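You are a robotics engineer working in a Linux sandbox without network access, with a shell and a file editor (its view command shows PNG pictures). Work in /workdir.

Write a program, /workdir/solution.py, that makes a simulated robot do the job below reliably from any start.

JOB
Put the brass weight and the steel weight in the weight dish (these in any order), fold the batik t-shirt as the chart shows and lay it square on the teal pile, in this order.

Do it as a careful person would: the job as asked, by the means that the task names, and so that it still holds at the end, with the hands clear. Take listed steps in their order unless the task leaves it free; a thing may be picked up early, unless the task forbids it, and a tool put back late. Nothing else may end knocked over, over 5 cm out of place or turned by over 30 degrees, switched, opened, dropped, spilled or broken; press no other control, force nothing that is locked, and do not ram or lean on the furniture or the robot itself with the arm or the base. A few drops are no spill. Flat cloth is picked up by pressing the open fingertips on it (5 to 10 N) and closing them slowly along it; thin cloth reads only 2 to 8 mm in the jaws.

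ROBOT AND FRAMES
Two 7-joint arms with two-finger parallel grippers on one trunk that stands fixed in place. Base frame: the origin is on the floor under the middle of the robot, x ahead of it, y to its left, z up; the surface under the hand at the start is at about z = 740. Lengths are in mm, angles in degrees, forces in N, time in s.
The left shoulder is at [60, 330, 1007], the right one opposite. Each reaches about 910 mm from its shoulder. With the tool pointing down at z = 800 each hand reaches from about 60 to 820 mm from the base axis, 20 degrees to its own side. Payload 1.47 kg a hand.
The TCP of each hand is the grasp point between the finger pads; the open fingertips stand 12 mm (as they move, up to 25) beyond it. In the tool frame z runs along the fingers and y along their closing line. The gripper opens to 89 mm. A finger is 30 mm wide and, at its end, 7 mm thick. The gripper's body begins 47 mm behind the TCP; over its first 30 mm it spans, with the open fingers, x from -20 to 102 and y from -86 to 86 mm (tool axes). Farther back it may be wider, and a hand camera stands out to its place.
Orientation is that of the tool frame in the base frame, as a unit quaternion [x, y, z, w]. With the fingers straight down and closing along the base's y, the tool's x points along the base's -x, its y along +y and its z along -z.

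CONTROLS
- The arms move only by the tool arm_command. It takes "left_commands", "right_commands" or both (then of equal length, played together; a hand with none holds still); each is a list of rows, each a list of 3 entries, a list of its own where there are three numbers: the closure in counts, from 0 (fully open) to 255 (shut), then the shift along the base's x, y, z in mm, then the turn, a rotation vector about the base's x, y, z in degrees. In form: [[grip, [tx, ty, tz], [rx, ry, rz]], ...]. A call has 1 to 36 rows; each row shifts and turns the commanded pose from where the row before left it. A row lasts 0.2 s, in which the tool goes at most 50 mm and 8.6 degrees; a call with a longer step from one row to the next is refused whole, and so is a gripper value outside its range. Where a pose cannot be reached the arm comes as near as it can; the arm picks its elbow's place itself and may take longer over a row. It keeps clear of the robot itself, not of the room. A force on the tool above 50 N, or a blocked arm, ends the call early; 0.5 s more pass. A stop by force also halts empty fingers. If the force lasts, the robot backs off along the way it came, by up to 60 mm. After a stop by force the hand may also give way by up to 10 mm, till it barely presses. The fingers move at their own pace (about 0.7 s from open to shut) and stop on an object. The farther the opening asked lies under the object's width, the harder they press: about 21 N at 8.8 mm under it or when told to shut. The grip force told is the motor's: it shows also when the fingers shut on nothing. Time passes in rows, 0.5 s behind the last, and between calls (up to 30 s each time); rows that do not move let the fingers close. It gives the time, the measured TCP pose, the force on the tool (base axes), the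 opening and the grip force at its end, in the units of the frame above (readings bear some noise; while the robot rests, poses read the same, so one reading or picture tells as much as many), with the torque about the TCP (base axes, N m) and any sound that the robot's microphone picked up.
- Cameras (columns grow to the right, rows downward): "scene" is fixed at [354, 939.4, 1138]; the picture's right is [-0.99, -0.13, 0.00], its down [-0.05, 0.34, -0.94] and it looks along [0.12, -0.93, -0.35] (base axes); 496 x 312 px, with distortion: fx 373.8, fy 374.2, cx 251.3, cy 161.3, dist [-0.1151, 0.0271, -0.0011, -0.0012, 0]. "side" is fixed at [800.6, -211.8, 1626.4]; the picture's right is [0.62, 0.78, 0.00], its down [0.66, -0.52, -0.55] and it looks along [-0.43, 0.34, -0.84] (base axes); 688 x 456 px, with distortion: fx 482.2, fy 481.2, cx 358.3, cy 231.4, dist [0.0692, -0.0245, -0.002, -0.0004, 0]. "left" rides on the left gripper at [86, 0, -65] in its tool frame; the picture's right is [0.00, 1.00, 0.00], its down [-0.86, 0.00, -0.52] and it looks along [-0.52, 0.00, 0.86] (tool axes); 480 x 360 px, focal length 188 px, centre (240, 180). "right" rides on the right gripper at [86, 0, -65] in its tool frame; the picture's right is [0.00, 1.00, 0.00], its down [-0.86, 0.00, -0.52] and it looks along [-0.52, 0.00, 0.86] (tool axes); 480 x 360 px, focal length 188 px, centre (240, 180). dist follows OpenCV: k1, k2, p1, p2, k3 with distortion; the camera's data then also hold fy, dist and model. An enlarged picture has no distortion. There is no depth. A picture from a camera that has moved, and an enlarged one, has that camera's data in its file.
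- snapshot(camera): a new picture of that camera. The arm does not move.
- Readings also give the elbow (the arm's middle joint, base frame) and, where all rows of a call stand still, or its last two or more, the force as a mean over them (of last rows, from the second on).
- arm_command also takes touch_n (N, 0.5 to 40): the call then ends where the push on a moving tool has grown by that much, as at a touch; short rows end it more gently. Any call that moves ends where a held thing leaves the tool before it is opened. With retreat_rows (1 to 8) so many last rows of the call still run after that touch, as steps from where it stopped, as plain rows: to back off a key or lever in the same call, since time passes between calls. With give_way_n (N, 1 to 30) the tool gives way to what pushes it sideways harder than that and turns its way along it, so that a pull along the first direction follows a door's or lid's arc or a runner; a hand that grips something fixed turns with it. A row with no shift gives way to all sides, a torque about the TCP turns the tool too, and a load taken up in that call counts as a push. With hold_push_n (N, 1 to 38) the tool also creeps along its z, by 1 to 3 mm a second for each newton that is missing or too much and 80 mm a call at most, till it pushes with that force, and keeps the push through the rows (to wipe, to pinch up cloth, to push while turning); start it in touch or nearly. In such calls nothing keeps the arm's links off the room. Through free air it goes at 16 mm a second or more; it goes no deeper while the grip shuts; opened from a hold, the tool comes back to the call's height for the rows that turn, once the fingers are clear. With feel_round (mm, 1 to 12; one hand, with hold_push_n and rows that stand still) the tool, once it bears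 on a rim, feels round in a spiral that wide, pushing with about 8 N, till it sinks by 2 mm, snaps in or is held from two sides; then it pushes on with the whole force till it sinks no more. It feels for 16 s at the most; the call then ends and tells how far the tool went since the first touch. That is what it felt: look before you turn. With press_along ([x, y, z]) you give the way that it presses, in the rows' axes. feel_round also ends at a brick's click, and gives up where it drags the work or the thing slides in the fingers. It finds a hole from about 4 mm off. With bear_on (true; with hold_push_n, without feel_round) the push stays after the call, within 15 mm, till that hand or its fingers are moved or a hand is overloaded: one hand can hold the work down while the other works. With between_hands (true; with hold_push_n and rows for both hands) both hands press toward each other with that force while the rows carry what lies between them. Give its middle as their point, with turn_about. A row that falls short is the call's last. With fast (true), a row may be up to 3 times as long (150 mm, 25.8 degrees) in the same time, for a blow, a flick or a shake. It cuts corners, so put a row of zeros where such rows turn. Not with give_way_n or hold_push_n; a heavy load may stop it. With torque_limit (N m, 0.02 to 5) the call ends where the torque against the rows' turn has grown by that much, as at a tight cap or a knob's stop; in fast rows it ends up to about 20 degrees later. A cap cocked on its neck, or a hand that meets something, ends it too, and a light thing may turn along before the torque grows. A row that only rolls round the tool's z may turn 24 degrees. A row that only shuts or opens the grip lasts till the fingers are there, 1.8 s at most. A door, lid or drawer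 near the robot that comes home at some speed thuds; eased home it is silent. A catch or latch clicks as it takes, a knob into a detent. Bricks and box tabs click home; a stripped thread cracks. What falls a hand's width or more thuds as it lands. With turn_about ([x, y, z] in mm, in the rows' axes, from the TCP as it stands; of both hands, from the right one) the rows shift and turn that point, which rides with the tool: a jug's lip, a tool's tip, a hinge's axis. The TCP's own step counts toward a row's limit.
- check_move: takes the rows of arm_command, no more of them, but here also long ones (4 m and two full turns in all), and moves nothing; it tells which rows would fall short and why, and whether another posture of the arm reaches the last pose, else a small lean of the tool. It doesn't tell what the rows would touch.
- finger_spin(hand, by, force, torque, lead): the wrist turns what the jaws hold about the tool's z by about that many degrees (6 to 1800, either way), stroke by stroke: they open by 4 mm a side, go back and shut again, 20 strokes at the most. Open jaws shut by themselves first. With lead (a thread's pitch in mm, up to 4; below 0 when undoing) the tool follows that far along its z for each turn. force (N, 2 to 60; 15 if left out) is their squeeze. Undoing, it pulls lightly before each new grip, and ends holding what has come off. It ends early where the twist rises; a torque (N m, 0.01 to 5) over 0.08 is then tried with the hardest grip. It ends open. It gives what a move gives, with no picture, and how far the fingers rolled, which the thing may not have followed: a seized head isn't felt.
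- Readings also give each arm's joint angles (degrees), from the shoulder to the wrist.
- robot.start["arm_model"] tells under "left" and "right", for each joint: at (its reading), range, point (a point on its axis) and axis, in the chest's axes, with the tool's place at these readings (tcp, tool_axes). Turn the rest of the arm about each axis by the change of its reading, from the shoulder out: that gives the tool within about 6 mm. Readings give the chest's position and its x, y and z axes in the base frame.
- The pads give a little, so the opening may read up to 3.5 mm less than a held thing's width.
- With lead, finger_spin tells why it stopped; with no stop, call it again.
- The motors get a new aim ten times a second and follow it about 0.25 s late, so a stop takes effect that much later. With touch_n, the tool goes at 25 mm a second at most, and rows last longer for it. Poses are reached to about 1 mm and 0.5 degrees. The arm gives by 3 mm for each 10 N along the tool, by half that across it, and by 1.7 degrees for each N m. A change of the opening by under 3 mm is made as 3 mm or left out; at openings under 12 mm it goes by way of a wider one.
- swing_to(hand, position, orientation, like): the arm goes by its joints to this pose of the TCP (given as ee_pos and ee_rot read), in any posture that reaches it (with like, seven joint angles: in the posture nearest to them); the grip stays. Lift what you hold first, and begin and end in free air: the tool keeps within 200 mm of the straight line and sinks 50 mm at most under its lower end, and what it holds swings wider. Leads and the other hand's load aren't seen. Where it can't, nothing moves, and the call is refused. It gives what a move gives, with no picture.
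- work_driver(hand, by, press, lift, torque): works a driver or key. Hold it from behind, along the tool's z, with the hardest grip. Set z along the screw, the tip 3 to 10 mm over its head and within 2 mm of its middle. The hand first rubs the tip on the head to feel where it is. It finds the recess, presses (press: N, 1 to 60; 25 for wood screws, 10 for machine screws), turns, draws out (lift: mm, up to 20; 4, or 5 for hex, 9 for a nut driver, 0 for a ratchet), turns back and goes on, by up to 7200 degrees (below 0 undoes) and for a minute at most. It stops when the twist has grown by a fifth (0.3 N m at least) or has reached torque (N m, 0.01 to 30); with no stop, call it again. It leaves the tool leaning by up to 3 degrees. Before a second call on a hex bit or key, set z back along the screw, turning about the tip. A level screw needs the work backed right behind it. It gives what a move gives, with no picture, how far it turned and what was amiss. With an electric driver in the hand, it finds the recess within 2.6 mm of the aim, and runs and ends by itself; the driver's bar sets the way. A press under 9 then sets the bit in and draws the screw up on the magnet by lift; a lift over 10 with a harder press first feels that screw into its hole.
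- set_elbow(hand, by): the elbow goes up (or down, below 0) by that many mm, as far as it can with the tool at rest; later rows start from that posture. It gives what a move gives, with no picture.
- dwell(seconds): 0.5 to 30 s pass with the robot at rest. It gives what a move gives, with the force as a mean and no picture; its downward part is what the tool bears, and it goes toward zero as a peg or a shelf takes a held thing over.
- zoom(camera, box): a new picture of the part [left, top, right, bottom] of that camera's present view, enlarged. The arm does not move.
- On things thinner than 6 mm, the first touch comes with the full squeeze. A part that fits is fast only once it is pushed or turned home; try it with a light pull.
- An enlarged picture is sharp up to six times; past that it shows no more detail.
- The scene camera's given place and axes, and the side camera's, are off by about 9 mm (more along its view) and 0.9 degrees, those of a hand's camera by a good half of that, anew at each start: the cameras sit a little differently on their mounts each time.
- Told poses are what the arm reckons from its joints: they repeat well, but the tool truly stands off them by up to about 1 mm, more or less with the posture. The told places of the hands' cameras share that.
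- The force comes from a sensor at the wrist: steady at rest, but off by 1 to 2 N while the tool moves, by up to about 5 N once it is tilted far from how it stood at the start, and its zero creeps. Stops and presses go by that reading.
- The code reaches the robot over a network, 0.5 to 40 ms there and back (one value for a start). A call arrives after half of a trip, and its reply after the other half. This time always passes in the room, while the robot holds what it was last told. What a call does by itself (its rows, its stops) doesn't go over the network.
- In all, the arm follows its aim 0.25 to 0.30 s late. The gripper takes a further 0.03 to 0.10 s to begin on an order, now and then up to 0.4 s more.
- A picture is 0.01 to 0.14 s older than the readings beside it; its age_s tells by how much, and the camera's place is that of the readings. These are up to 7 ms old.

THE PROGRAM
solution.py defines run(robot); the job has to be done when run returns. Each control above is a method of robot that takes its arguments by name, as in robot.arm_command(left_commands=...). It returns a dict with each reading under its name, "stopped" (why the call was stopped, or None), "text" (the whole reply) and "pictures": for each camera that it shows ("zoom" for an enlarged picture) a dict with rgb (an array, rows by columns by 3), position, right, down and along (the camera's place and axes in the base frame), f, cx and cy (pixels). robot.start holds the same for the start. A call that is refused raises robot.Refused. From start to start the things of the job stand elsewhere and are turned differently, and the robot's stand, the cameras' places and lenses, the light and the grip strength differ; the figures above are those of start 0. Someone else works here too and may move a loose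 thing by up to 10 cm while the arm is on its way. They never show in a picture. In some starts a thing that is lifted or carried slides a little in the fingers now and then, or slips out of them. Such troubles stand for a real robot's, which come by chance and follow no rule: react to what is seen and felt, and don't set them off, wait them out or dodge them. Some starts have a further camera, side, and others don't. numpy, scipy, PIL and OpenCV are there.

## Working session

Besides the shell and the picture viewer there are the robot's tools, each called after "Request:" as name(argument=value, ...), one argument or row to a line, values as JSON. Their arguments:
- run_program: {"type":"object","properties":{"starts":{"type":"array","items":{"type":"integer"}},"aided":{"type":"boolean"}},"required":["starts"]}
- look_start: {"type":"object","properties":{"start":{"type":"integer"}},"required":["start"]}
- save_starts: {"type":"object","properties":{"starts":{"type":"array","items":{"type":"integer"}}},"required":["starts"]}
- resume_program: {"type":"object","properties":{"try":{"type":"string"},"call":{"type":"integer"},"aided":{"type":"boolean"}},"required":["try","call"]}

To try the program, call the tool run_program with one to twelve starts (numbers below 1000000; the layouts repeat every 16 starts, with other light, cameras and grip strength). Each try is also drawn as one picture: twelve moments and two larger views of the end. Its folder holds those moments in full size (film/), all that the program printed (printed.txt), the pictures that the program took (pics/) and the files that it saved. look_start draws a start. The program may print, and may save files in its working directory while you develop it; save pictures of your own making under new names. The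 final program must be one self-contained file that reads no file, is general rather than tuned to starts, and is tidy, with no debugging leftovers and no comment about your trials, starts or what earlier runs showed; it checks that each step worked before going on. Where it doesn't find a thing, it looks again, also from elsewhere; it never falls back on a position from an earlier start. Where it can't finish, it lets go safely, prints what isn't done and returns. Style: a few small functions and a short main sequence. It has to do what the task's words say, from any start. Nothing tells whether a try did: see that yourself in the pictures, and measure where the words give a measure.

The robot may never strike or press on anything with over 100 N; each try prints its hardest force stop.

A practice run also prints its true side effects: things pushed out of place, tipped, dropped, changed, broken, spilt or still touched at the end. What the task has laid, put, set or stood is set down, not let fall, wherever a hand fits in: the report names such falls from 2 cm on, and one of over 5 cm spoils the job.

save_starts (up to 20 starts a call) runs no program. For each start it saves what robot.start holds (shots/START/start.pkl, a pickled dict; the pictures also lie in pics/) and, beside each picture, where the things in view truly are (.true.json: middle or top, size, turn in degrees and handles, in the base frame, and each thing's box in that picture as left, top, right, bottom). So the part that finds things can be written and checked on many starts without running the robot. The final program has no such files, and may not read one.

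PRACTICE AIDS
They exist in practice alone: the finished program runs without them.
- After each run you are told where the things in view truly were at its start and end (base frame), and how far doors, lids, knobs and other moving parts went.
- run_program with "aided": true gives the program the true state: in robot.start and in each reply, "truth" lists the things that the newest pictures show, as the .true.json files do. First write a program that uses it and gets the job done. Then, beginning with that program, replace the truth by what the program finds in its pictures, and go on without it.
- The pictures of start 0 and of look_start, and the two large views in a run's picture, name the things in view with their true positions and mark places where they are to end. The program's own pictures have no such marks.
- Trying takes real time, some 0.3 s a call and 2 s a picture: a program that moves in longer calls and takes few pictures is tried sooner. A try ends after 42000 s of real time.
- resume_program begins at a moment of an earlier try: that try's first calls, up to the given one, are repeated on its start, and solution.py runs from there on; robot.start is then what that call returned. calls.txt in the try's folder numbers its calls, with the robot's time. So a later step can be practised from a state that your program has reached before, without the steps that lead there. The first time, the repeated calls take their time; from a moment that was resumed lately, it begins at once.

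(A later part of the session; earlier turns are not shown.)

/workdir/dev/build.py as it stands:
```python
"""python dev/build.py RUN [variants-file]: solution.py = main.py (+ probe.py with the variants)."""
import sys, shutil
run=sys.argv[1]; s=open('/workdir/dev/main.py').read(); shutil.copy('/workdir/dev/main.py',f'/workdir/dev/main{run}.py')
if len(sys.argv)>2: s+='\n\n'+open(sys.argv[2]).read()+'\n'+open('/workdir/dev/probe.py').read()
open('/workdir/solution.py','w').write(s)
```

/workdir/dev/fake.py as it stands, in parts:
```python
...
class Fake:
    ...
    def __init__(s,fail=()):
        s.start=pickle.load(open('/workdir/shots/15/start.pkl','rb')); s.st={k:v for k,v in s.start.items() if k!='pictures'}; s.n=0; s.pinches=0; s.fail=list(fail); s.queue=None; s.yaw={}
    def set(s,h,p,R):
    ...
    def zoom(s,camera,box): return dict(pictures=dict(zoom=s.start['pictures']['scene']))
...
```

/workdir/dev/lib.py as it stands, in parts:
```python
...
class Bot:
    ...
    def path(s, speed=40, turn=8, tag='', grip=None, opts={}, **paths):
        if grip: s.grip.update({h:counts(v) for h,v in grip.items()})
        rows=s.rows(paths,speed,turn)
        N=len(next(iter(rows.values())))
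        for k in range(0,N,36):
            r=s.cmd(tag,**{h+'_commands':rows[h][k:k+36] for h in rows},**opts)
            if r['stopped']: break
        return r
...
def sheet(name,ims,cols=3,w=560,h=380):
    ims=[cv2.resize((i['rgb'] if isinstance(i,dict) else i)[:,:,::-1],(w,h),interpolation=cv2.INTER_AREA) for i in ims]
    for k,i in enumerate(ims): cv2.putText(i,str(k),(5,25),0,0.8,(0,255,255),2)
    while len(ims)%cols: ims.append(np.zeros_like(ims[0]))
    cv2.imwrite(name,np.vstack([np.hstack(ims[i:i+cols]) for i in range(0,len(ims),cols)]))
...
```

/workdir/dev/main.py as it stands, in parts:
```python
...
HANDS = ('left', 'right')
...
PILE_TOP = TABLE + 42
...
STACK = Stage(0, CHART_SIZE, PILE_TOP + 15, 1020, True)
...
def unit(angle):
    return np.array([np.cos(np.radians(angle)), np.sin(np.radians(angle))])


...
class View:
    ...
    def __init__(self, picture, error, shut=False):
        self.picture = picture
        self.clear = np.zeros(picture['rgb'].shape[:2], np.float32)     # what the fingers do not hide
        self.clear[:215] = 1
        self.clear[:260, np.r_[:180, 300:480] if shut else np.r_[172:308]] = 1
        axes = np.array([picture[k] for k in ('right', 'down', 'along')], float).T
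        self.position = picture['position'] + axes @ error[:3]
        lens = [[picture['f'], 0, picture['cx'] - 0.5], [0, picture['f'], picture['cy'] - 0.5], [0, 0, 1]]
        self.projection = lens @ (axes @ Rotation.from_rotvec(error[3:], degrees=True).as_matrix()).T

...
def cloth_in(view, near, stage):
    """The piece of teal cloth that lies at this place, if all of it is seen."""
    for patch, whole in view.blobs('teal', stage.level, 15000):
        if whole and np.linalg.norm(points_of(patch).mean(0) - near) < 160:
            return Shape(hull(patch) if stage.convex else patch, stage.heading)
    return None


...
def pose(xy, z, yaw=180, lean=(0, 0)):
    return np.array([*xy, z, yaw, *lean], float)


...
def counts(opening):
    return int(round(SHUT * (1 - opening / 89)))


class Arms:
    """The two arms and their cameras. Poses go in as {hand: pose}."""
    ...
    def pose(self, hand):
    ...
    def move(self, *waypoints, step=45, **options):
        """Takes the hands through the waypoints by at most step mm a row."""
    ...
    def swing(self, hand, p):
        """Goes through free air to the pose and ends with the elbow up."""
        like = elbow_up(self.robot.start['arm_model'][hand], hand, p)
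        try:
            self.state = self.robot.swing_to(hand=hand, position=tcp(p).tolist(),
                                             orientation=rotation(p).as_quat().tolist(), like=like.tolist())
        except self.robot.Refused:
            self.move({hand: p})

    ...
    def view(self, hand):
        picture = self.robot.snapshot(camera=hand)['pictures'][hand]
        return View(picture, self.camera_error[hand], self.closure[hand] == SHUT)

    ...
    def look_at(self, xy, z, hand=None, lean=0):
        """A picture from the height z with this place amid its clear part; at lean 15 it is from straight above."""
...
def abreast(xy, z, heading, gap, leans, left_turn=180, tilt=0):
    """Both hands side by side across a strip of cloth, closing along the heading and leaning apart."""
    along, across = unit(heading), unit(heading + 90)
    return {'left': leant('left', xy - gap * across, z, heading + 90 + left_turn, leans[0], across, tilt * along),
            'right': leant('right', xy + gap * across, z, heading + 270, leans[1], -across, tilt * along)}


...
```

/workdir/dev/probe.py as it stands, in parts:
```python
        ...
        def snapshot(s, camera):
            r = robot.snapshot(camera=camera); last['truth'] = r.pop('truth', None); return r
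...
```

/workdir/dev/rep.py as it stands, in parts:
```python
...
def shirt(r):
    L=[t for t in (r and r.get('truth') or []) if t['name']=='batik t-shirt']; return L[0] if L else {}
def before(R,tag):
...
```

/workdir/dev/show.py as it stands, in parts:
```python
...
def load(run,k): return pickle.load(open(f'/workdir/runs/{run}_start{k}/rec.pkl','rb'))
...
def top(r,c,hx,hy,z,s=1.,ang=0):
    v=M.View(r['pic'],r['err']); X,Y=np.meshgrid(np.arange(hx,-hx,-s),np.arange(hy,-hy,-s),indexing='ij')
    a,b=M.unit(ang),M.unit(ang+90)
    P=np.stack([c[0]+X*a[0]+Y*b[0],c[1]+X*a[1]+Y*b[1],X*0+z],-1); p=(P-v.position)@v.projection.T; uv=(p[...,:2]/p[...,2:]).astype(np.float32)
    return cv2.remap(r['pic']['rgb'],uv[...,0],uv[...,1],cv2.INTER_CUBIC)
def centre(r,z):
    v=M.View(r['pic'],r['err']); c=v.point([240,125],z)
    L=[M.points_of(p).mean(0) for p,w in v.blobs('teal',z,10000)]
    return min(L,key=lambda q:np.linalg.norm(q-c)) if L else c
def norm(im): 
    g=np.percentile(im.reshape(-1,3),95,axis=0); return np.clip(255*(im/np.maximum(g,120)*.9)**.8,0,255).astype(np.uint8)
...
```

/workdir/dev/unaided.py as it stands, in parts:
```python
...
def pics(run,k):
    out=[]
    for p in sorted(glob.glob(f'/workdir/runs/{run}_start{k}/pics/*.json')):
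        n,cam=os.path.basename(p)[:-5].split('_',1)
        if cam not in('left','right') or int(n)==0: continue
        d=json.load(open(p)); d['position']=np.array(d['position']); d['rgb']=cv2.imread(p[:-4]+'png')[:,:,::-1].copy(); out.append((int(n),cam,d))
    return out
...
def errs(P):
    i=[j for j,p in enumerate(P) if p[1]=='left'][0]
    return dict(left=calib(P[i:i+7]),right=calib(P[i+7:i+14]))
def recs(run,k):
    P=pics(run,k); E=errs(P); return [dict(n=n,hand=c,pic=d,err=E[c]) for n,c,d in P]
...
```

View /tmp/w344.png

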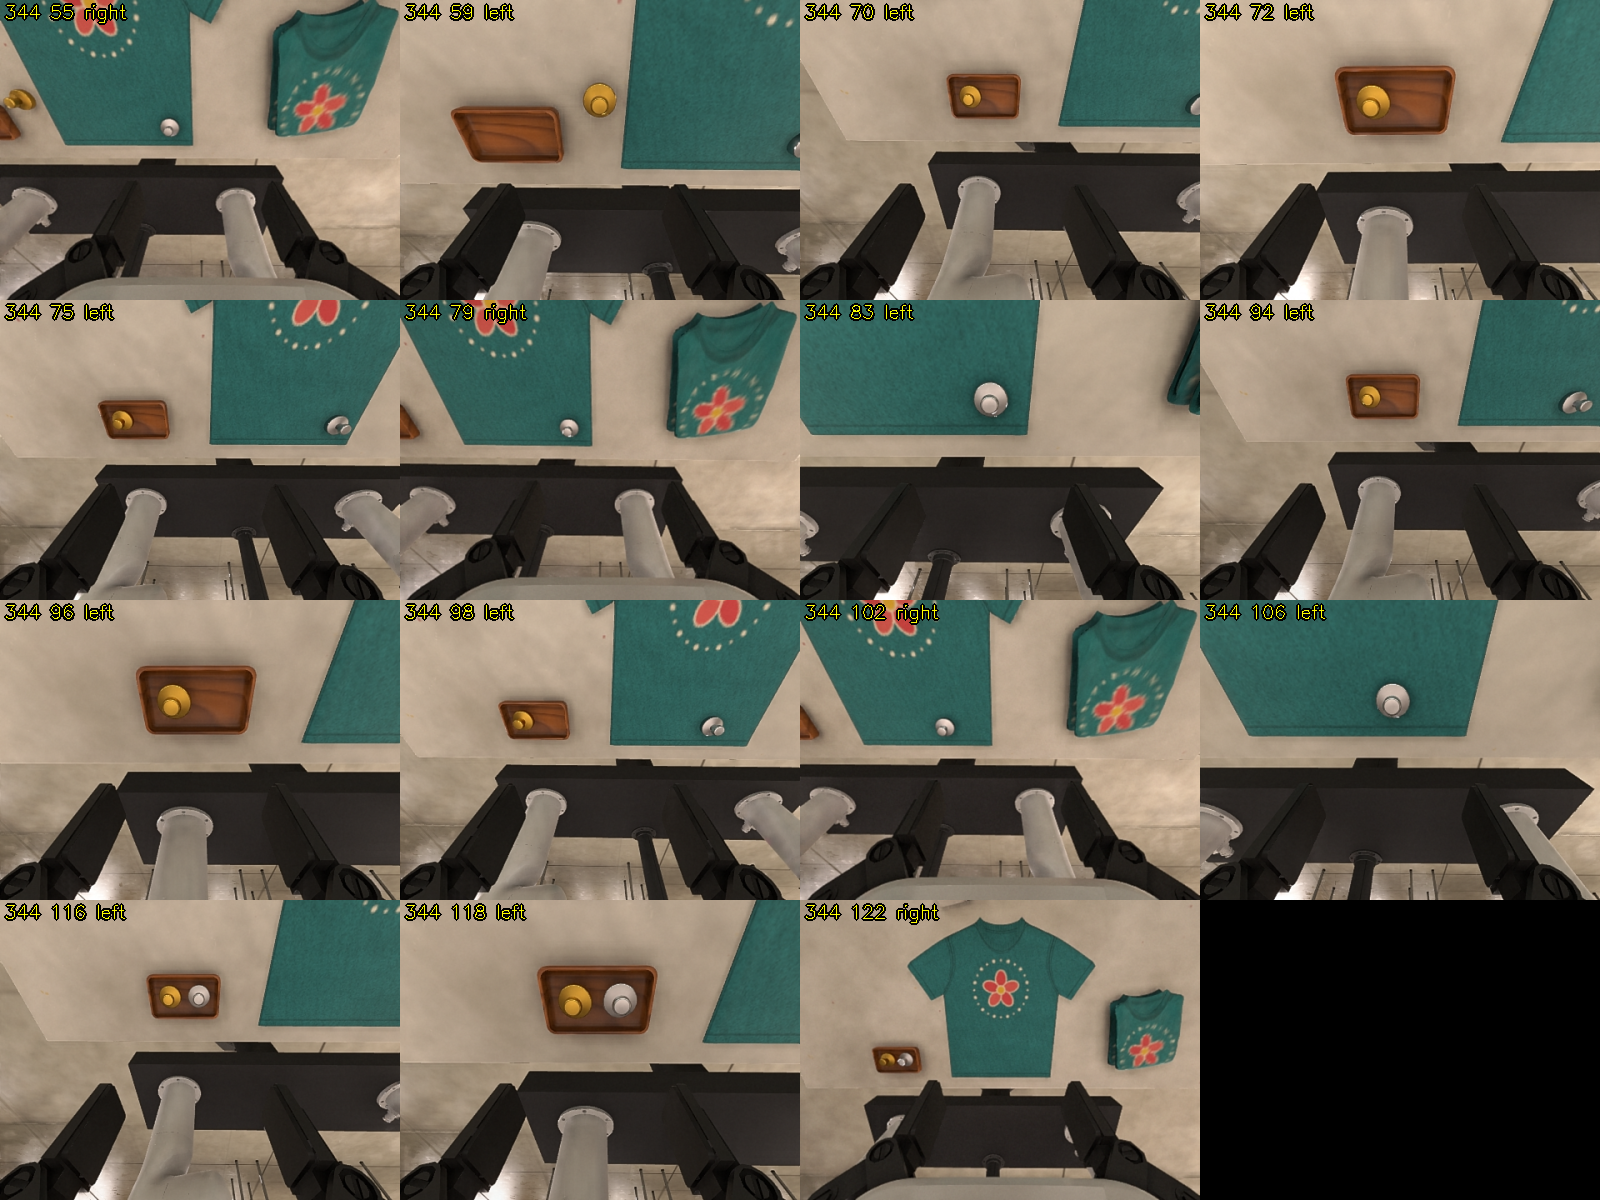

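```bash
cd /workdir; cat >> dev/unaided.py <<'E'
    # oblique view: the last picture before the final push (stack seen from the shared place) and the labelled end view
    ims=[cv2.imread(f'/workdir/runs/{run}_start{k}/film.png')[600:1000,640:1280,::-1] for k in S]; sheet('/tmp/e.png',ims,S,4,(480,300))
    ims=[cv2.imread(f'/workdir/runs/{run}_start{k}/film.png')[600:1000,0:640,::-1] for k in S]; sheet('/tmp/d.png',ims,S,4,(480,300))
E
python dev/unaided.py 024 >/dev/null; python -c "
import cv2;print(cv2.imread('/workdir/runs/024_start338/film/11_287s.png').shape)"
```

```text
(400, 640, 3)
```

View /tmp/d.png

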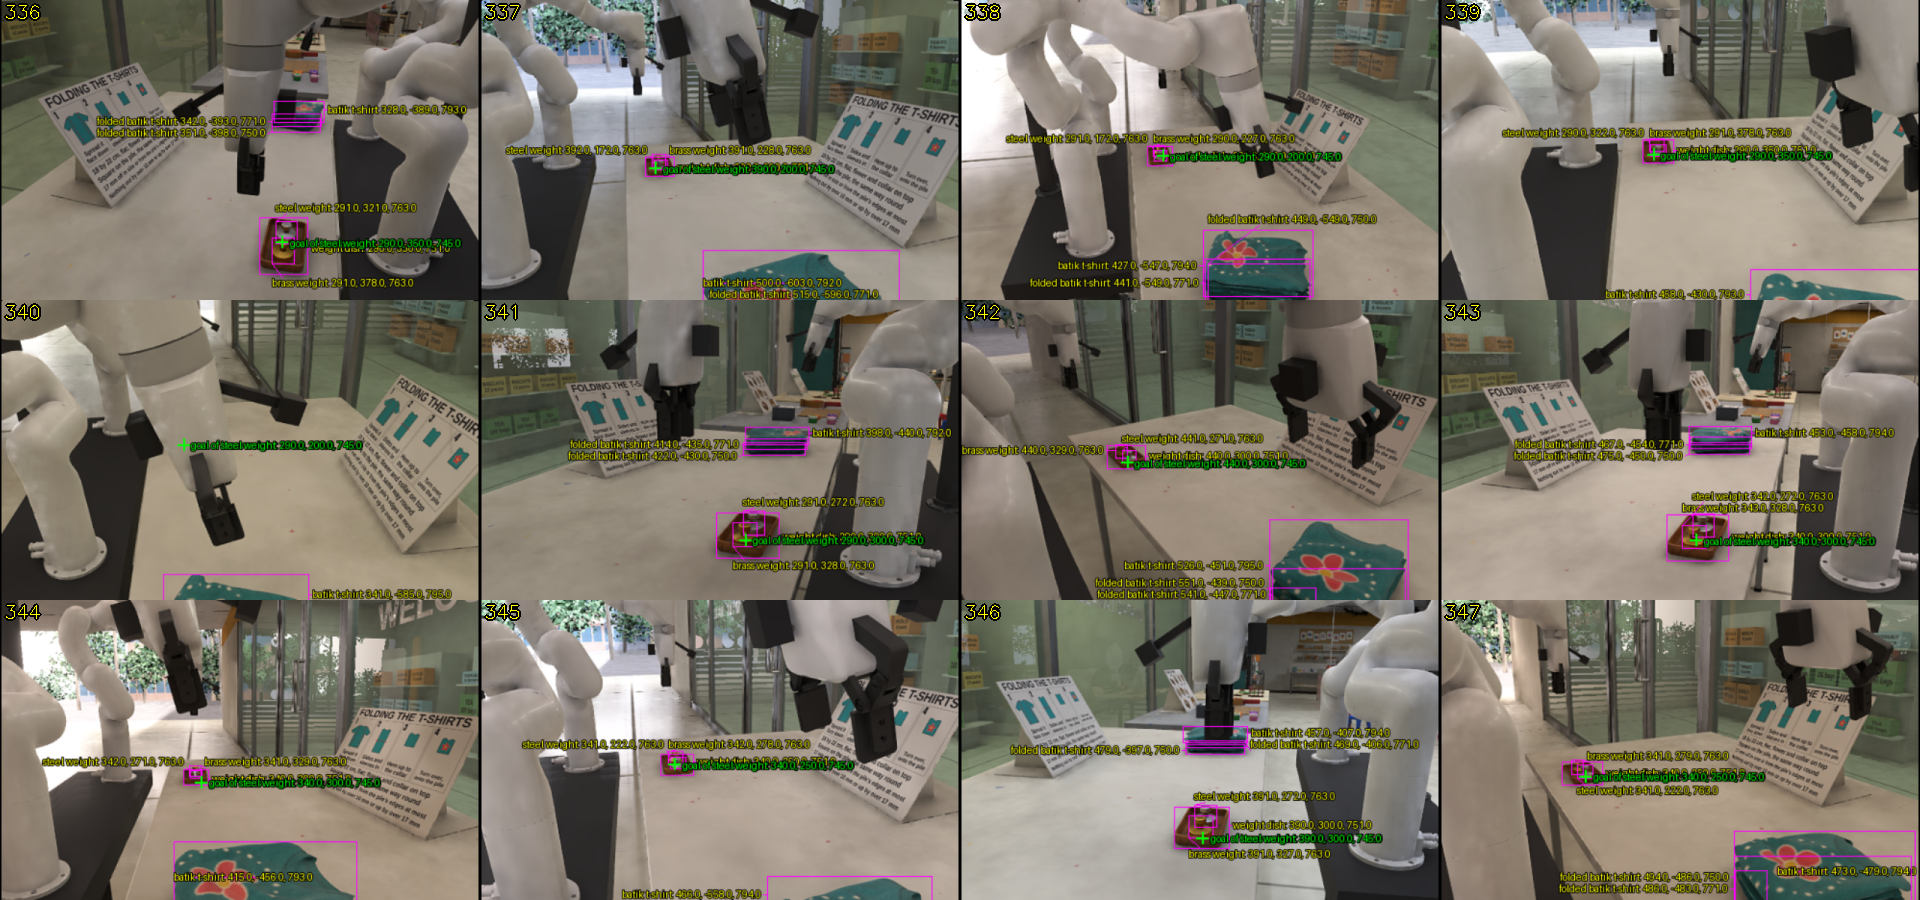

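View /tmp/e.png

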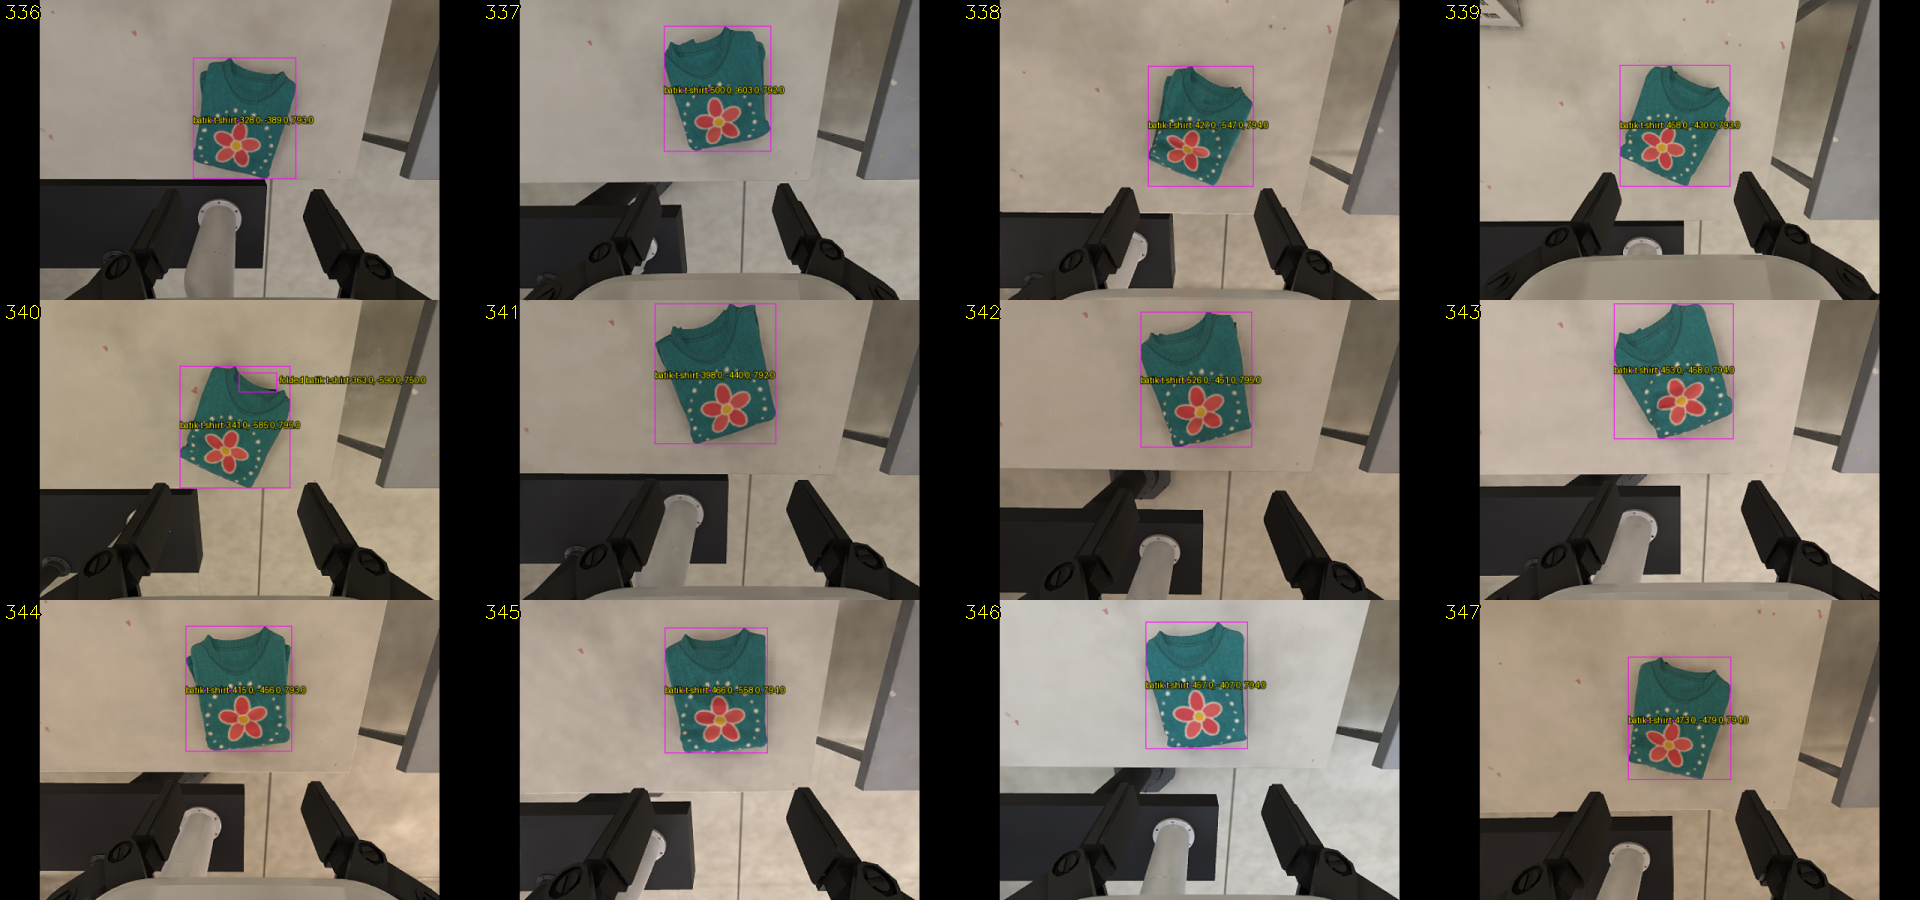

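```bash
cd /workdir; python - <<'E'
import cv2,glob,numpy as np
out=[]
for k,box in ((338,(290,280,500,400)),(343,(260,140,400,220)),(341,(320,145,460,225)),(336,(320,115,460,195)),(342,(380,270,610,400)),(347,(420,280,640,400))):
    im=cv2.imread(sorted(glob.glob(f'runs/024_start{k}/film/11_*'))[0]); x0,y0,x1,y1=box
    c=cv2.resize(im[y0:y1,x0:x1],(630,360),interpolation=cv2.INTER_CUBIC); c=np.clip(255*(c/255.)**.7,0,255).astype(np.uint8); cv2.putText(c,str(k),(4,20),0,.7,(0,255,255),2); out.append(c)
cv2.imwrite('/tmp/z.png',np.vstack([np.hstack(out[:3]),np.hstack(out[3:])]))
E
```

```text
(no output)
```

View /tmp/z.png

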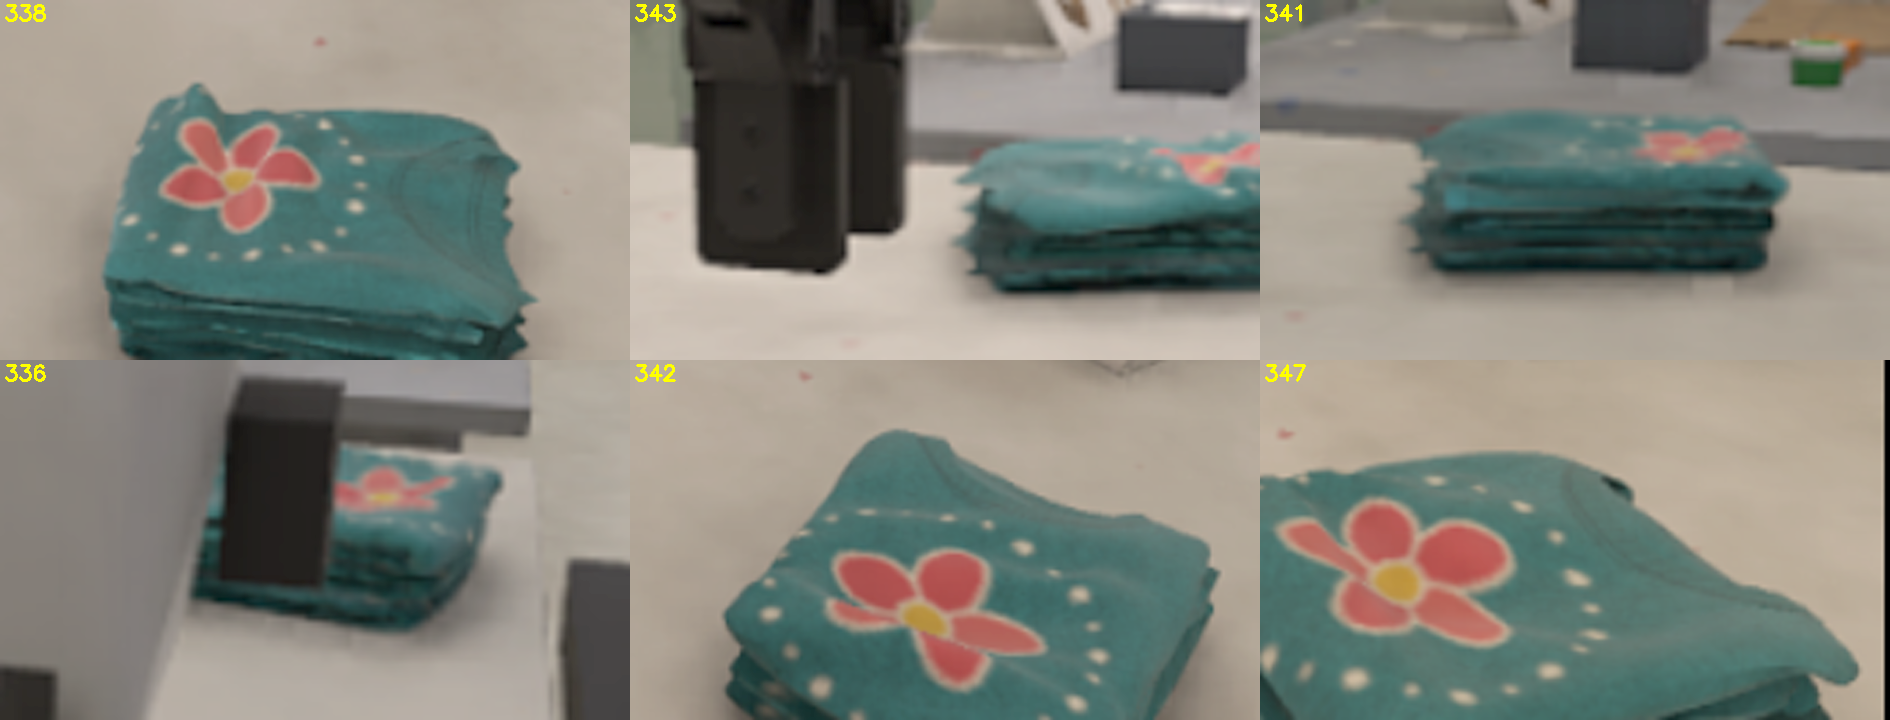

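```bash
cd /workdir; sed -n 136,150p runs/024_start338/calls.txt; cat dev/rep.py | head -30; cat > dev/exp025.py <<'E'
import sys,pickle; sys.path.insert(0,'/workdir/dev')
from main import *
import types
def report(robot,arms,tag):
    r=robot.snapshot(camera='right'); T=r['truth']
    s=[t for t in T if t['name']=='batik t-shirt']; P=[t for t in T if t['name'].startswith('folded')]
    print(tag,[(t['top_z'],t['centre'],t['neck']) for t in s])
    return s,P,r
def setup(robot):
    robot.start['arm_model']=pickle.load(open('/workdir/shots/15/start.pkl','rb'))['arm_model']
    arms=Arms(robot); arms.state=robot.dwell(seconds=0.5); return arms
def side(robot,arms,c,name):
    r=robot.snapshot(camera='scene')['pictures']['scene']; A=np.array([r['right'],r['down'],r['along']])@(np.r_[c,795]-r['position'])
    u,v=r['cx']+r['f']*A[0]/A[2],r['cy']+r['f']*A[1]/A[2]; w=r['f']*170/A[2]
    H,W=r['rgb'].shape[:2]
    box=[int(max(0,u-w)),int(max(0,v-w*.6)),int(min(W,u+w)),int(min(H,v+w*.6))]
    try: cv2.imwrite(name,robot.zoom(camera='scene',box=box)['pictures']['zoom']['rgb'][:,:,::-1])
    except robot.Refused as e: print(e)
E
cat > solution.py <<'E'
import sys; sys.path.insert(0,'/workdir/dev')
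from exp025 import *
def run(robot):
    arms=setup(robot)
    s,P,r=report(robot,arms,'before'); print(s,P)
    side(robot,arms,s[0]['centre'][:2],'s0.png')
E
```

```text
136 252.3 s arm_command
137 254.5 s arm_command
138 255.9 s arm_command
139 255.9 s snapshot
140 258.7 s arm_command
141 261.6 s arm_command
142 263.1 s arm_command
143 264.8 s arm_command
144 267.6 s swing_to
145 270.8 s arm_command
146 270.8 s snapshot
147 271.1 s snapshot
148 272.2 s arm_command
149 272.2 s snapshot
150 274.7 s swing_to
import sys; sys.path.insert(0,'/workdir/dev')
from show import *
np.set_printoptions(precision=0,suppress=True,linewidth=200)
def shirt(r):
    L=[t for t in (r and r.get('truth') or []) if t['name']=='batik t-shirt']; return L[0] if L else {}
def before(R,tag):
    i=[j for j,r in enumerate(R) if tag in r['tag']]
    return [r for r in R[:i[0]] if r['kind']=='look'][-1] if i else None
if __name__=='__main__':
  run=sys.argv[1]
  for k in starts(run):
    R=load(run,k)
    print(k,'top',*[shirt(r).get('top_z') for r in (before(R,'fold_side'),before(R,'fold_hem'),before(R,'lay_on_pile'))],end=' | ')
    r=after(R,'lay_on_pile'); s=shirt(r)
    if not s: print(); continue
    p=max((t for t in r['truth'] if t['name'].startswith('folded')),key=lambda t:t['centre'][2]); A=np.array([M.unit(p['yaw']+90),M.unit(p['yaw']+180)])
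    f=lambda q:(np.array(q)[...,:2]-p['centre'][:2])@A.T
    c=f(s['corners']); c=c[np.lexsort((c[:,1]>0,c[:,0]>0))]
    print('top',s['top_z'],'mid',f(s['centre']),'corners',*c,'neck',f(s['neck']),s['neck'][2],'hem',*f(s['own_corners'][:2]),'cuff',*f(s['own_corners'][2:]))
```

Request:
resume_program(
  try="024_start338",
  call=147,
  aided=true,
)

```text
start 338: the program ran to its end; ended at 272 s after 4 calls; force stops 0; side effects: tee pile was pushed out of place; picture: runs/025_start338/film.png
truly, at the start (base frame, mm): brass weight middle [275.0, -15.0, 760.0], turned -94.0 degrees; weight dish top [290.0, 200.0, 745.0], turned -90.0 degrees; steel weight middle [392.0, -367.0, 758.0], turned -105.0 degrees; batik t-shirt middle [456.0, -130.0, 742.0], its own corners (two of the hem, then the upper outer ends) [[224.0, 37.0, 742.0], [225.0, -296.0, 742.0], [571.0, -382.0, 743.0], [571.0, 123.0, 743.0]], the middle of its top edge [659.0, -130.0, 742.0], 100% lying open; folded batik t-shirt middle [446.0, -546.0, 771.0], turned -108.0 degrees; weight dish middle [290.0, 200.0, 751.0], turned -90.0 degrees; folded batik t-shirt middle [455.0, -544.0, 750.0], turned -111.0 degrees
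truly, at the end (base frame, mm): brass weight middle [290.0, 227.0, 763.0], turned -95.0 degrees; weight dish top [290.0, 200.0, 745.0], turned -90.0 degrees; steel weight middle [291.0, 172.0, 763.0], turned -105.0 degrees; batik t-shirt middle [466.0, -284.0, 794.0], its own corners (two of the hem, then the upper outer ends) [[573.0, -245.0, 792.0], [574.0, -319.0, 786.0], [488.0, -232.0, 791.0], [512.0, -345.0, 804.0]], the middle of its top edge [579.0, -276.0, 787.0], 26% lying open; folded batik t-shirt middle [480.0, -281.0, 771.0], turned -89.0 degrees; folded batik t-shirt middle [491.0, -277.0, 750.0], turned -89.0 degrees; weight dish middle [290.0, 200.0, 751.0], turned -90.0 degrees
before [(816.0, [466.0, -284.0, 794.0], [579.0, -276.0, 787.0])]
[{'name': 'batik t-shirt', 'centre': [466.0, -284.0, 794.0], 'corners': [[375.0, -205.0, 796.0], [375.0, -367.0, 803.0], [573.0, -365.0, 797.0], [572.0, -196.0, 795.0]], 'top_z': 816.0, 'own_corners': [[573.0, -245.0, 792.0], [574.0, -319.0, 786.0], [488.0, -232.0, 791.0], [512.0, -345.0, 804.0]], 'lies_open': 0.26, 'neck': [579.0, -276.0, 787.0]}] [{'name': 'folded batik t-shirt', 'centre': [480.0, -281.0, 771.0], 'size': [189.0, 229.0, 21.0], 'yaw': -89.0, 'tilt': 0, 'foot_top_z': [761.0, 782.0]}, {'name': 'folded batik t-shirt', 'centre': [491.0, -277.0, 750.0], 'size': [189.0, 229.0, 21.0], 'yaw': -89.0, 'tilt': 0, 'foot_top_z': [738.0, 762.0]}]
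```

```bash
cd /workdir; python - <<'E'
import sys; sys.path.insert(0,'dev')
from unaided import *
ims=[];lab=[]
for k in (337,344,336):
    R=recs('024',k); i=[j for j,r in enumerate(R) if r['hand']=='left'][-1]
    r=R[i-1]; ims.append(norm(top(r,centre(r,750),150,150,750,.8,-90))); lab.append(f'{k} packet')
    ims.append(norm(R[i]['pic']['rgb'][:300,60:420])); lab.append('held')
    for r in (R[i+1],R[i+2]):
        c=centre(r,797); ims.append(norm(top(r,c,150,150,797,.8,0))); lab.append(r['n'])
sheet('/tmp/z.png',ims,lab,4,(375,375))
E
sed -n 176,194p runs/024_start337/calls.txt
```

```text
176 330.3 s arm_command
177 330.3 s snapshot
178 333.2 s arm_command
179 334.7 s arm_command
180 336.1 s arm_command
181 337.6 s arm_command
182 340.3 s swing_to
183 343.4 s arm_command
184 343.5 s snapshot
185 345.6 s swing_to
186 348.6 s swing_to
187 350.5 s arm_command
188 352.7 s arm_command
189 353.8 s arm_command
190 356.8 s swing_to
191 359.8 s arm_command
192 359.8 s snapshot
193 360.1 s snapshot
194 361.1 s arm_command
```

View /tmp/z.png

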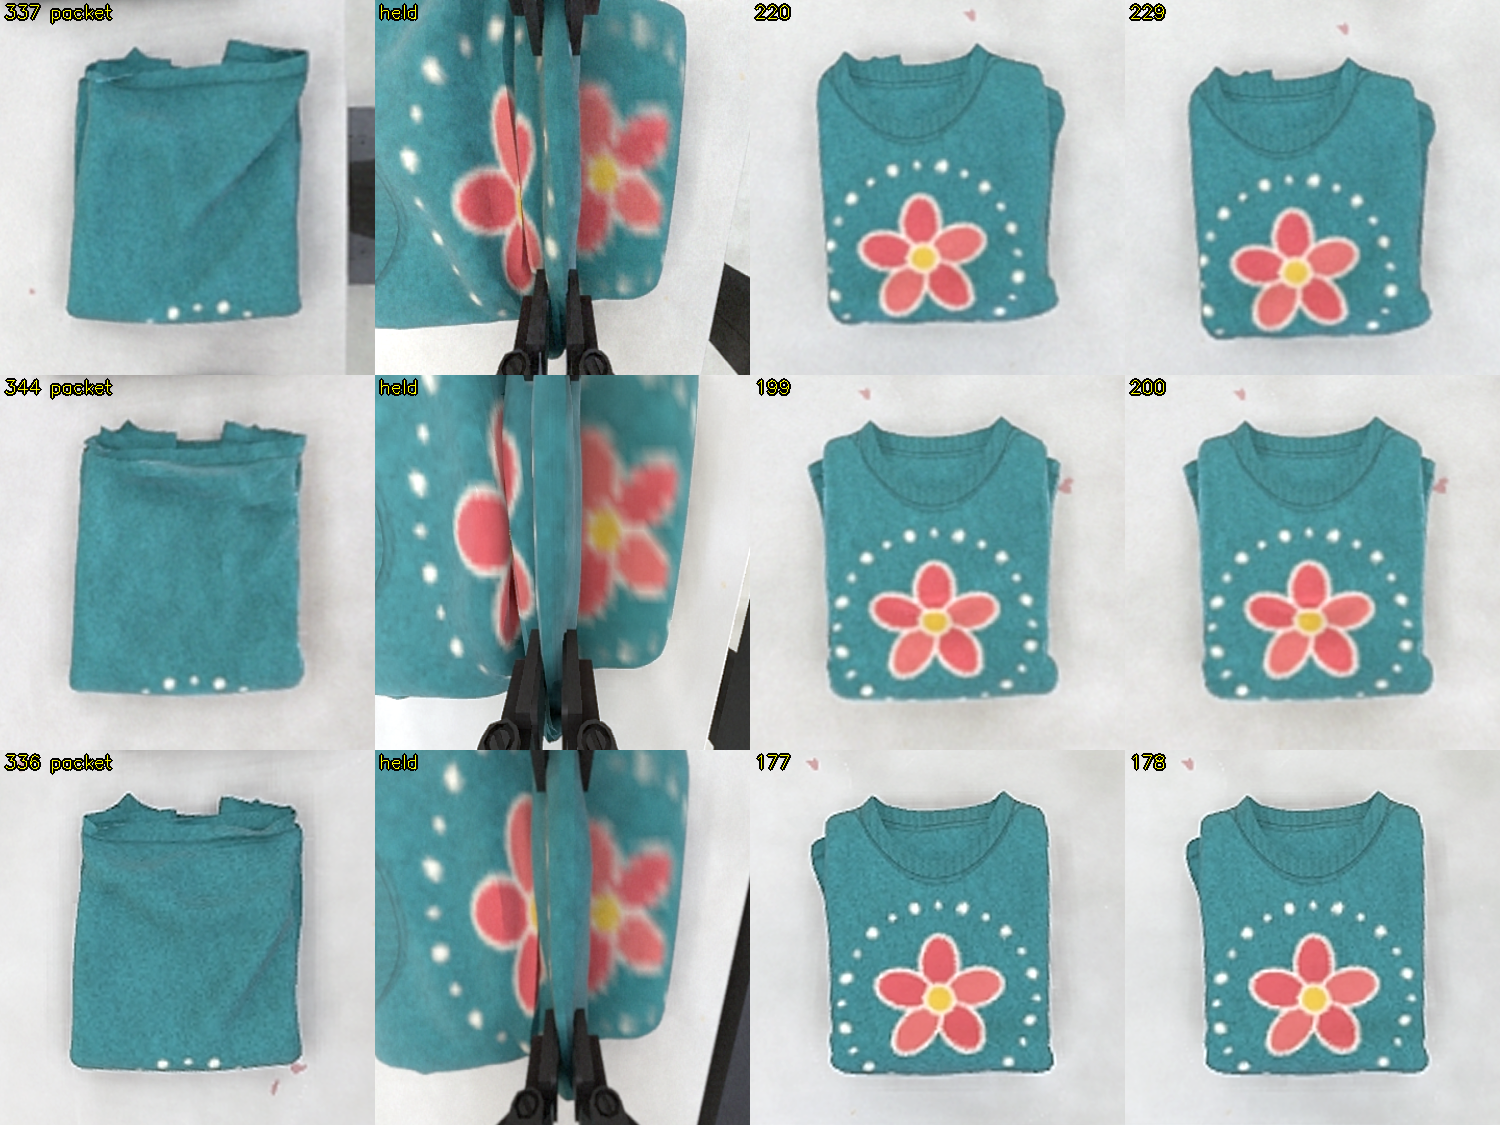

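```bash
cd /workdir; sed -n 164,168p runs/024_start344/calls.txt; cat >> dev/exp025.py <<'E'
def begin(robot,k):
    import unaided
    arms=setup(robot); arms.camera_error=pickle.load(open(f'/workdir/dev/err{k}.pkl','rb'))
    s,P,r=report(robot,arms,'before'); p=max(P,key=lambda t:t['centre'][2])
    pile=types.SimpleNamespace(middle=np.array(p['centre'][:2]),heading=p['yaw']+90); pile.axes=np.array([unit(pile.heading),unit(pile.heading+90)])
    measure(robot,arms,pile,'0',False)
    return arms,pile
def measure(robot,arms,pile,name,look=True):
    import show
    v=arms.look_at(pile.middle,STACK.eye,'right',15) if look else arms.view('right')
    st=cloth_in(v,pile.middle,STACK); q=(st.points-pile.middle)@pile.axes.T
    s,P,r=report(robot,arms,name); print(name,'outline',q.min(0).round(),q.max(0).round(),np.ptp(q,axis=0).round(),[(t['centre'],t['yaw']) for t in P])
    im=show.norm(show.top(dict(pic=v.picture,err=arms.camera_error['right']),pile.middle,150,150,797,.8,pile.heading)).copy(); cv2.rectangle(im,(75,50),(300,325),(255,255,0),1)
    cv2.imwrite(f'm{name}.png',im[:,:,::-1])
def pat(arms,pile,u=68,op=14,z=-14,gap=103,leans=(0,0),step=12,robot=None):
    def beside(g,z): return abreast(pile.middle+u*pile.axes[0],PILE_TOP+z,pile.heading-180,gap+g,leans)
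    for hand in reversed(HANDS): arms.swing(hand,beside(45,110)[hand])
    arms.closure.update({hand:counts(op) for hand in HANDS})
    arms.move(beside(45,z)); arms.move(beside(0,z),step=step)
    print('pat',{h:((arms.pose(h)[:2]-pile.middle)@pile.axes.T).round() for h in HANDS},[arms.pose(h)[2].round() for h in HANDS],arms.state['left_force'],arms.state['right_force'])
    if robot:
        for h in HANDS: cv2.imwrite(f'p_{h}.png',robot.snapshot(camera=h)['pictures'][h]['rgb'][:,:,::-1])
    arms.move(beside(45,z),step=step); arms.move(beside(45,110))
E
python - <<'E'
import sys; sys.path.insert(0,'/workdir/dev')
from unaided import *
for k in (337,344,336): pickle.dump(errs(pics('024',k)),open(f'/workdir/dev/err{k}.pkl','wb'))
E
cat > solution.py <<'E'
import sys; sys.path.insert(0,'/workdir/dev')
from exp025 import *
def run(robot):
    arms,pile=begin(robot,344)
    pat(arms,pile,robot=robot); measure(robot,arms,pile,'1')
E
```

```text
164 304.9 s arm_command
165 304.9 s snapshot
166 305.2 s snapshot
167 306.4 s arm_command
168 306.4 s snapshot
```

Request:
resume_program(
  try="024_start344",
  call=166,
  aided=true,
)

```text
start 344: the program ran to its end; ended at 325 s after 16 calls; force stops 0; side effects: tee pile was pushed out of place; picture: runs/026_start344/film.png
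truly, at the start (base frame, mm): brass weight middle [391.0, 174.0, 758.0], turned -78.0 degrees; weight dish top [340.0, 300.0, 745.0], turned -90.0 degrees; steel weight middle [328.0, -143.0, 760.0], turned -83.0 degrees; batik t-shirt middle [506.0, -30.0, 742.0], its own corners (two of the hem, then the upper outer ends) [[275.0, 137.0, 742.0], [275.0, -196.0, 743.0], [621.0, -282.0, 743.0], [621.0, 223.0, 743.0]], the middle of its top edge [709.0, -30.0, 742.0], 100% lying open; weight dish middle [340.0, 300.0, 751.0], turned -90.0 degrees; folded batik t-shirt middle [432.0, -450.0, 771.0], turned -80.0 degrees
truly, at the end (base frame, mm): brass weight middle [341.0, 329.0, 763.0], turned -78.0 degrees; weight dish top [340.0, 300.0, 745.0], turned -90.0 degrees; steel weight middle [342.0, 271.0, 763.0], turned -86.0 degrees; batik t-shirt middle [405.0, -279.0, 793.0], its own corners (two of the hem, then the upper outer ends) [[510.0, -224.0, 784.0], [510.0, -326.0, 786.0], [426.0, -218.0, 793.0], [435.0, -341.0, 798.0]], the middle of its top edge [520.0, -275.0, 783.0], 28% lying open; folded batik t-shirt middle [418.0, -280.0, 771.0], turned -88.0 degrees; weight dish middle [340.0, 300.0, 751.0], turned -90.0 degrees; folded batik t-shirt middle [431.0, -276.0, 750.0], turned -89.0 degrees
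before [(815.0, [406.0, -279.0, 793.0], [522.0, -277.0, 783.0])]
0 [(815.0, [406.0, -279.0, 793.0], [522.0, -277.0, 783.0])]
0 outline [-112.  -98.] [111. 102.] [223. 199.] [([420.0, -280.0, 771.0], -88.0), ([431.0, -276.0, 750.0], -89.0)]
pat {'left': array([ 70., 110.]), 'right': array([  68., -108.])} [np.float64(766.0), np.float64(768.0)] [-0.2, 8.9, 0.9] [0.8, -9.5, 0.1]
1 [(815.0, [405.0, -279.0, 793.0], [520.0, -275.0, 783.0])]
1 outline [-113.  -93.] [110. 100.] [223. 193.] [([418.0, -280.0, 771.0], -88.0), ([431.0, -276.0, 750.0], -89.0)]
```

```bash
cd /workdir; cat solution.py; ls runs/026_start344; python - <<'E'
import cv2,numpy as np
d='/workdir/runs/026_start344/'
ims=[cv2.imread(d+n) for n in('m0.png','m1.png','p_left.png','p_right.png')]
cv2.imwrite('/tmp/z.png',np.hstack([cv2.resize(i,(int(i.shape[1]*375/i.shape[0]),375)) for i in ims]))
E
```

```text
import sys; sys.path.insert(0,'/workdir/dev')
from exp025 import *
def run(robot):
    arms,pile=begin(robot,344)
    pat(arms,pile,robot=robot); measure(robot,arms,pile,'1')
calls.txt
film
film.png
m0.png
m1.png
p_left.png
p_right.png
pics
printed.txt
solution.py
```

View /tmp/z.png

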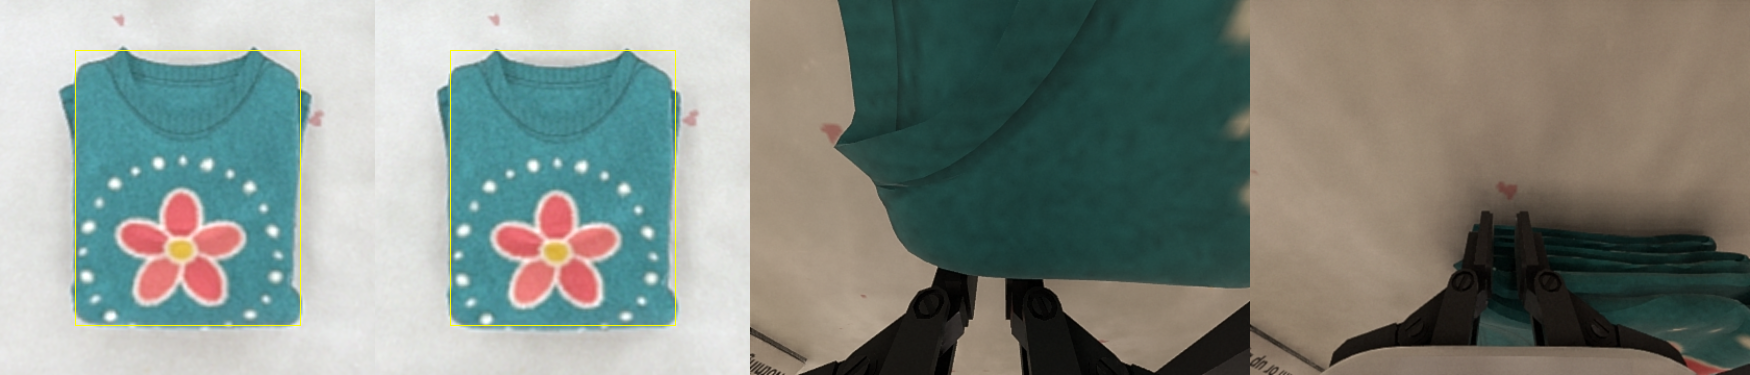

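```bash
cd /workdir; cat > solution.py <<'E'
import sys; sys.path.insert(0,'/workdir/dev')
from exp025 import *
def run(robot):
    arms,pile=begin(robot,344)
    pat(arms,pile,z=3,gap=100,robot=robot); measure(robot,arms,pile,'1')
    pat(arms,pile,z=3,gap=92); measure(robot,arms,pile,'2')
E
```

```text
(no output)
```

Request:
resume_program(
  try="024_start344",
  call=166,
  aided=true,
)

```text
start 344: the program ran to its end; ended at 344 s after 26 calls; force stops 0; side effects: tee pile was pushed out of place; picture: runs/027_start344/film.png
truly, at the start (base frame, mm): brass weight middle [391.0, 174.0, 758.0], turned -78.0 degrees; weight dish top [340.0, 300.0, 745.0], turned -90.0 degrees; steel weight middle [328.0, -143.0, 760.0], turned -83.0 degrees; batik t-shirt middle [506.0, -30.0, 742.0], its own corners (two of the hem, then the upper outer ends) [[275.0, 137.0, 742.0], [275.0, -196.0, 743.0], [621.0, -282.0, 743.0], [621.0, 223.0, 743.0]], the middle of its top edge [709.0, -30.0, 742.0], 100% lying open; weight dish middle [340.0, 300.0, 751.0], turned -90.0 degrees; folded batik t-shirt middle [432.0, -450.0, 771.0], turned -80.0 degrees
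truly, at the end (base frame, mm): brass weight middle [341.0, 329.0, 763.0], turned -78.0 degrees; weight dish top [340.0, 300.0, 745.0], turned -90.0 degrees; steel weight middle [342.0, 271.0, 763.0], turned -86.0 degrees; batik t-shirt middle [406.0, -279.0, 793.0], its own corners (two of the hem, then the upper outer ends) [[512.0, -227.0, 785.0], [510.0, -323.0, 787.0], [428.0, -218.0, 792.0], [435.0, -341.0, 799.0]], the middle of its top edge [522.0, -277.0, 783.0], 27% lying open; folded batik t-shirt middle [420.0, -280.0, 771.0], turned -88.0 degrees; weight dish middle [340.0, 300.0, 751.0], turned -90.0 degrees; folded batik t-shirt middle [431.0, -276.0, 750.0], turned -89.0 degrees
before [(815.0, [406.0, -279.0, 793.0], [522.0, -277.0, 783.0])]
0 [(815.0, [406.0, -279.0, 793.0], [522.0, -277.0, 783.0])]
0 outline [-112.  -98.] [111. 102.] [223. 199.] [([420.0, -280.0, 771.0], -88.0), ([431.0, -276.0, 750.0], -89.0)]
pat {'left': array([ 67., 100.]), 'right': array([  68., -100.])} [np.float64(785.0), np.float64(785.0)] [-0.2, -0.1, 0.3] [0.3, 0.2, 0.5]
1 [(815.0, [406.0, -280.0, 793.0], [522.0, -277.0, 783.0])]
1 outline [-112.  -94.] [113.  93.] [225. 186.] [([420.0, -280.0, 771.0], -88.0), ([431.0, -276.0, 750.0], -89.0)]
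pat {'left': array([68., 92.]), 'right': array([ 68., -93.])} [np.float64(786.0), np.float64(785.0)] [-0.4, 0.3, 0.3] [0.5, -0.1, 0.4]
2 [(815.0, [406.0, -279.0, 793.0], [522.0, -277.0, 783.0])]
2 outline [-112.  -91.] [113.  92.] [225. 183.] [([420.0, -280.0, 771.0], -88.0), ([431.0, -276.0, 750.0], -89.0)]
```

```bash
cd /workdir; python - <<'E'
import cv2,numpy as np
d='/workdir/runs/027_start344/'
ims=[cv2.imread(d+n) for n in('m0.png','m1.png','m2.png','p_right.png')]
cv2.imwrite('/tmp/z.png',np.hstack([cv2.resize(i,(int(i.shape[1]*375/i.shape[0]),375)) for i in ims]))
E
```

```text
(no output)
```

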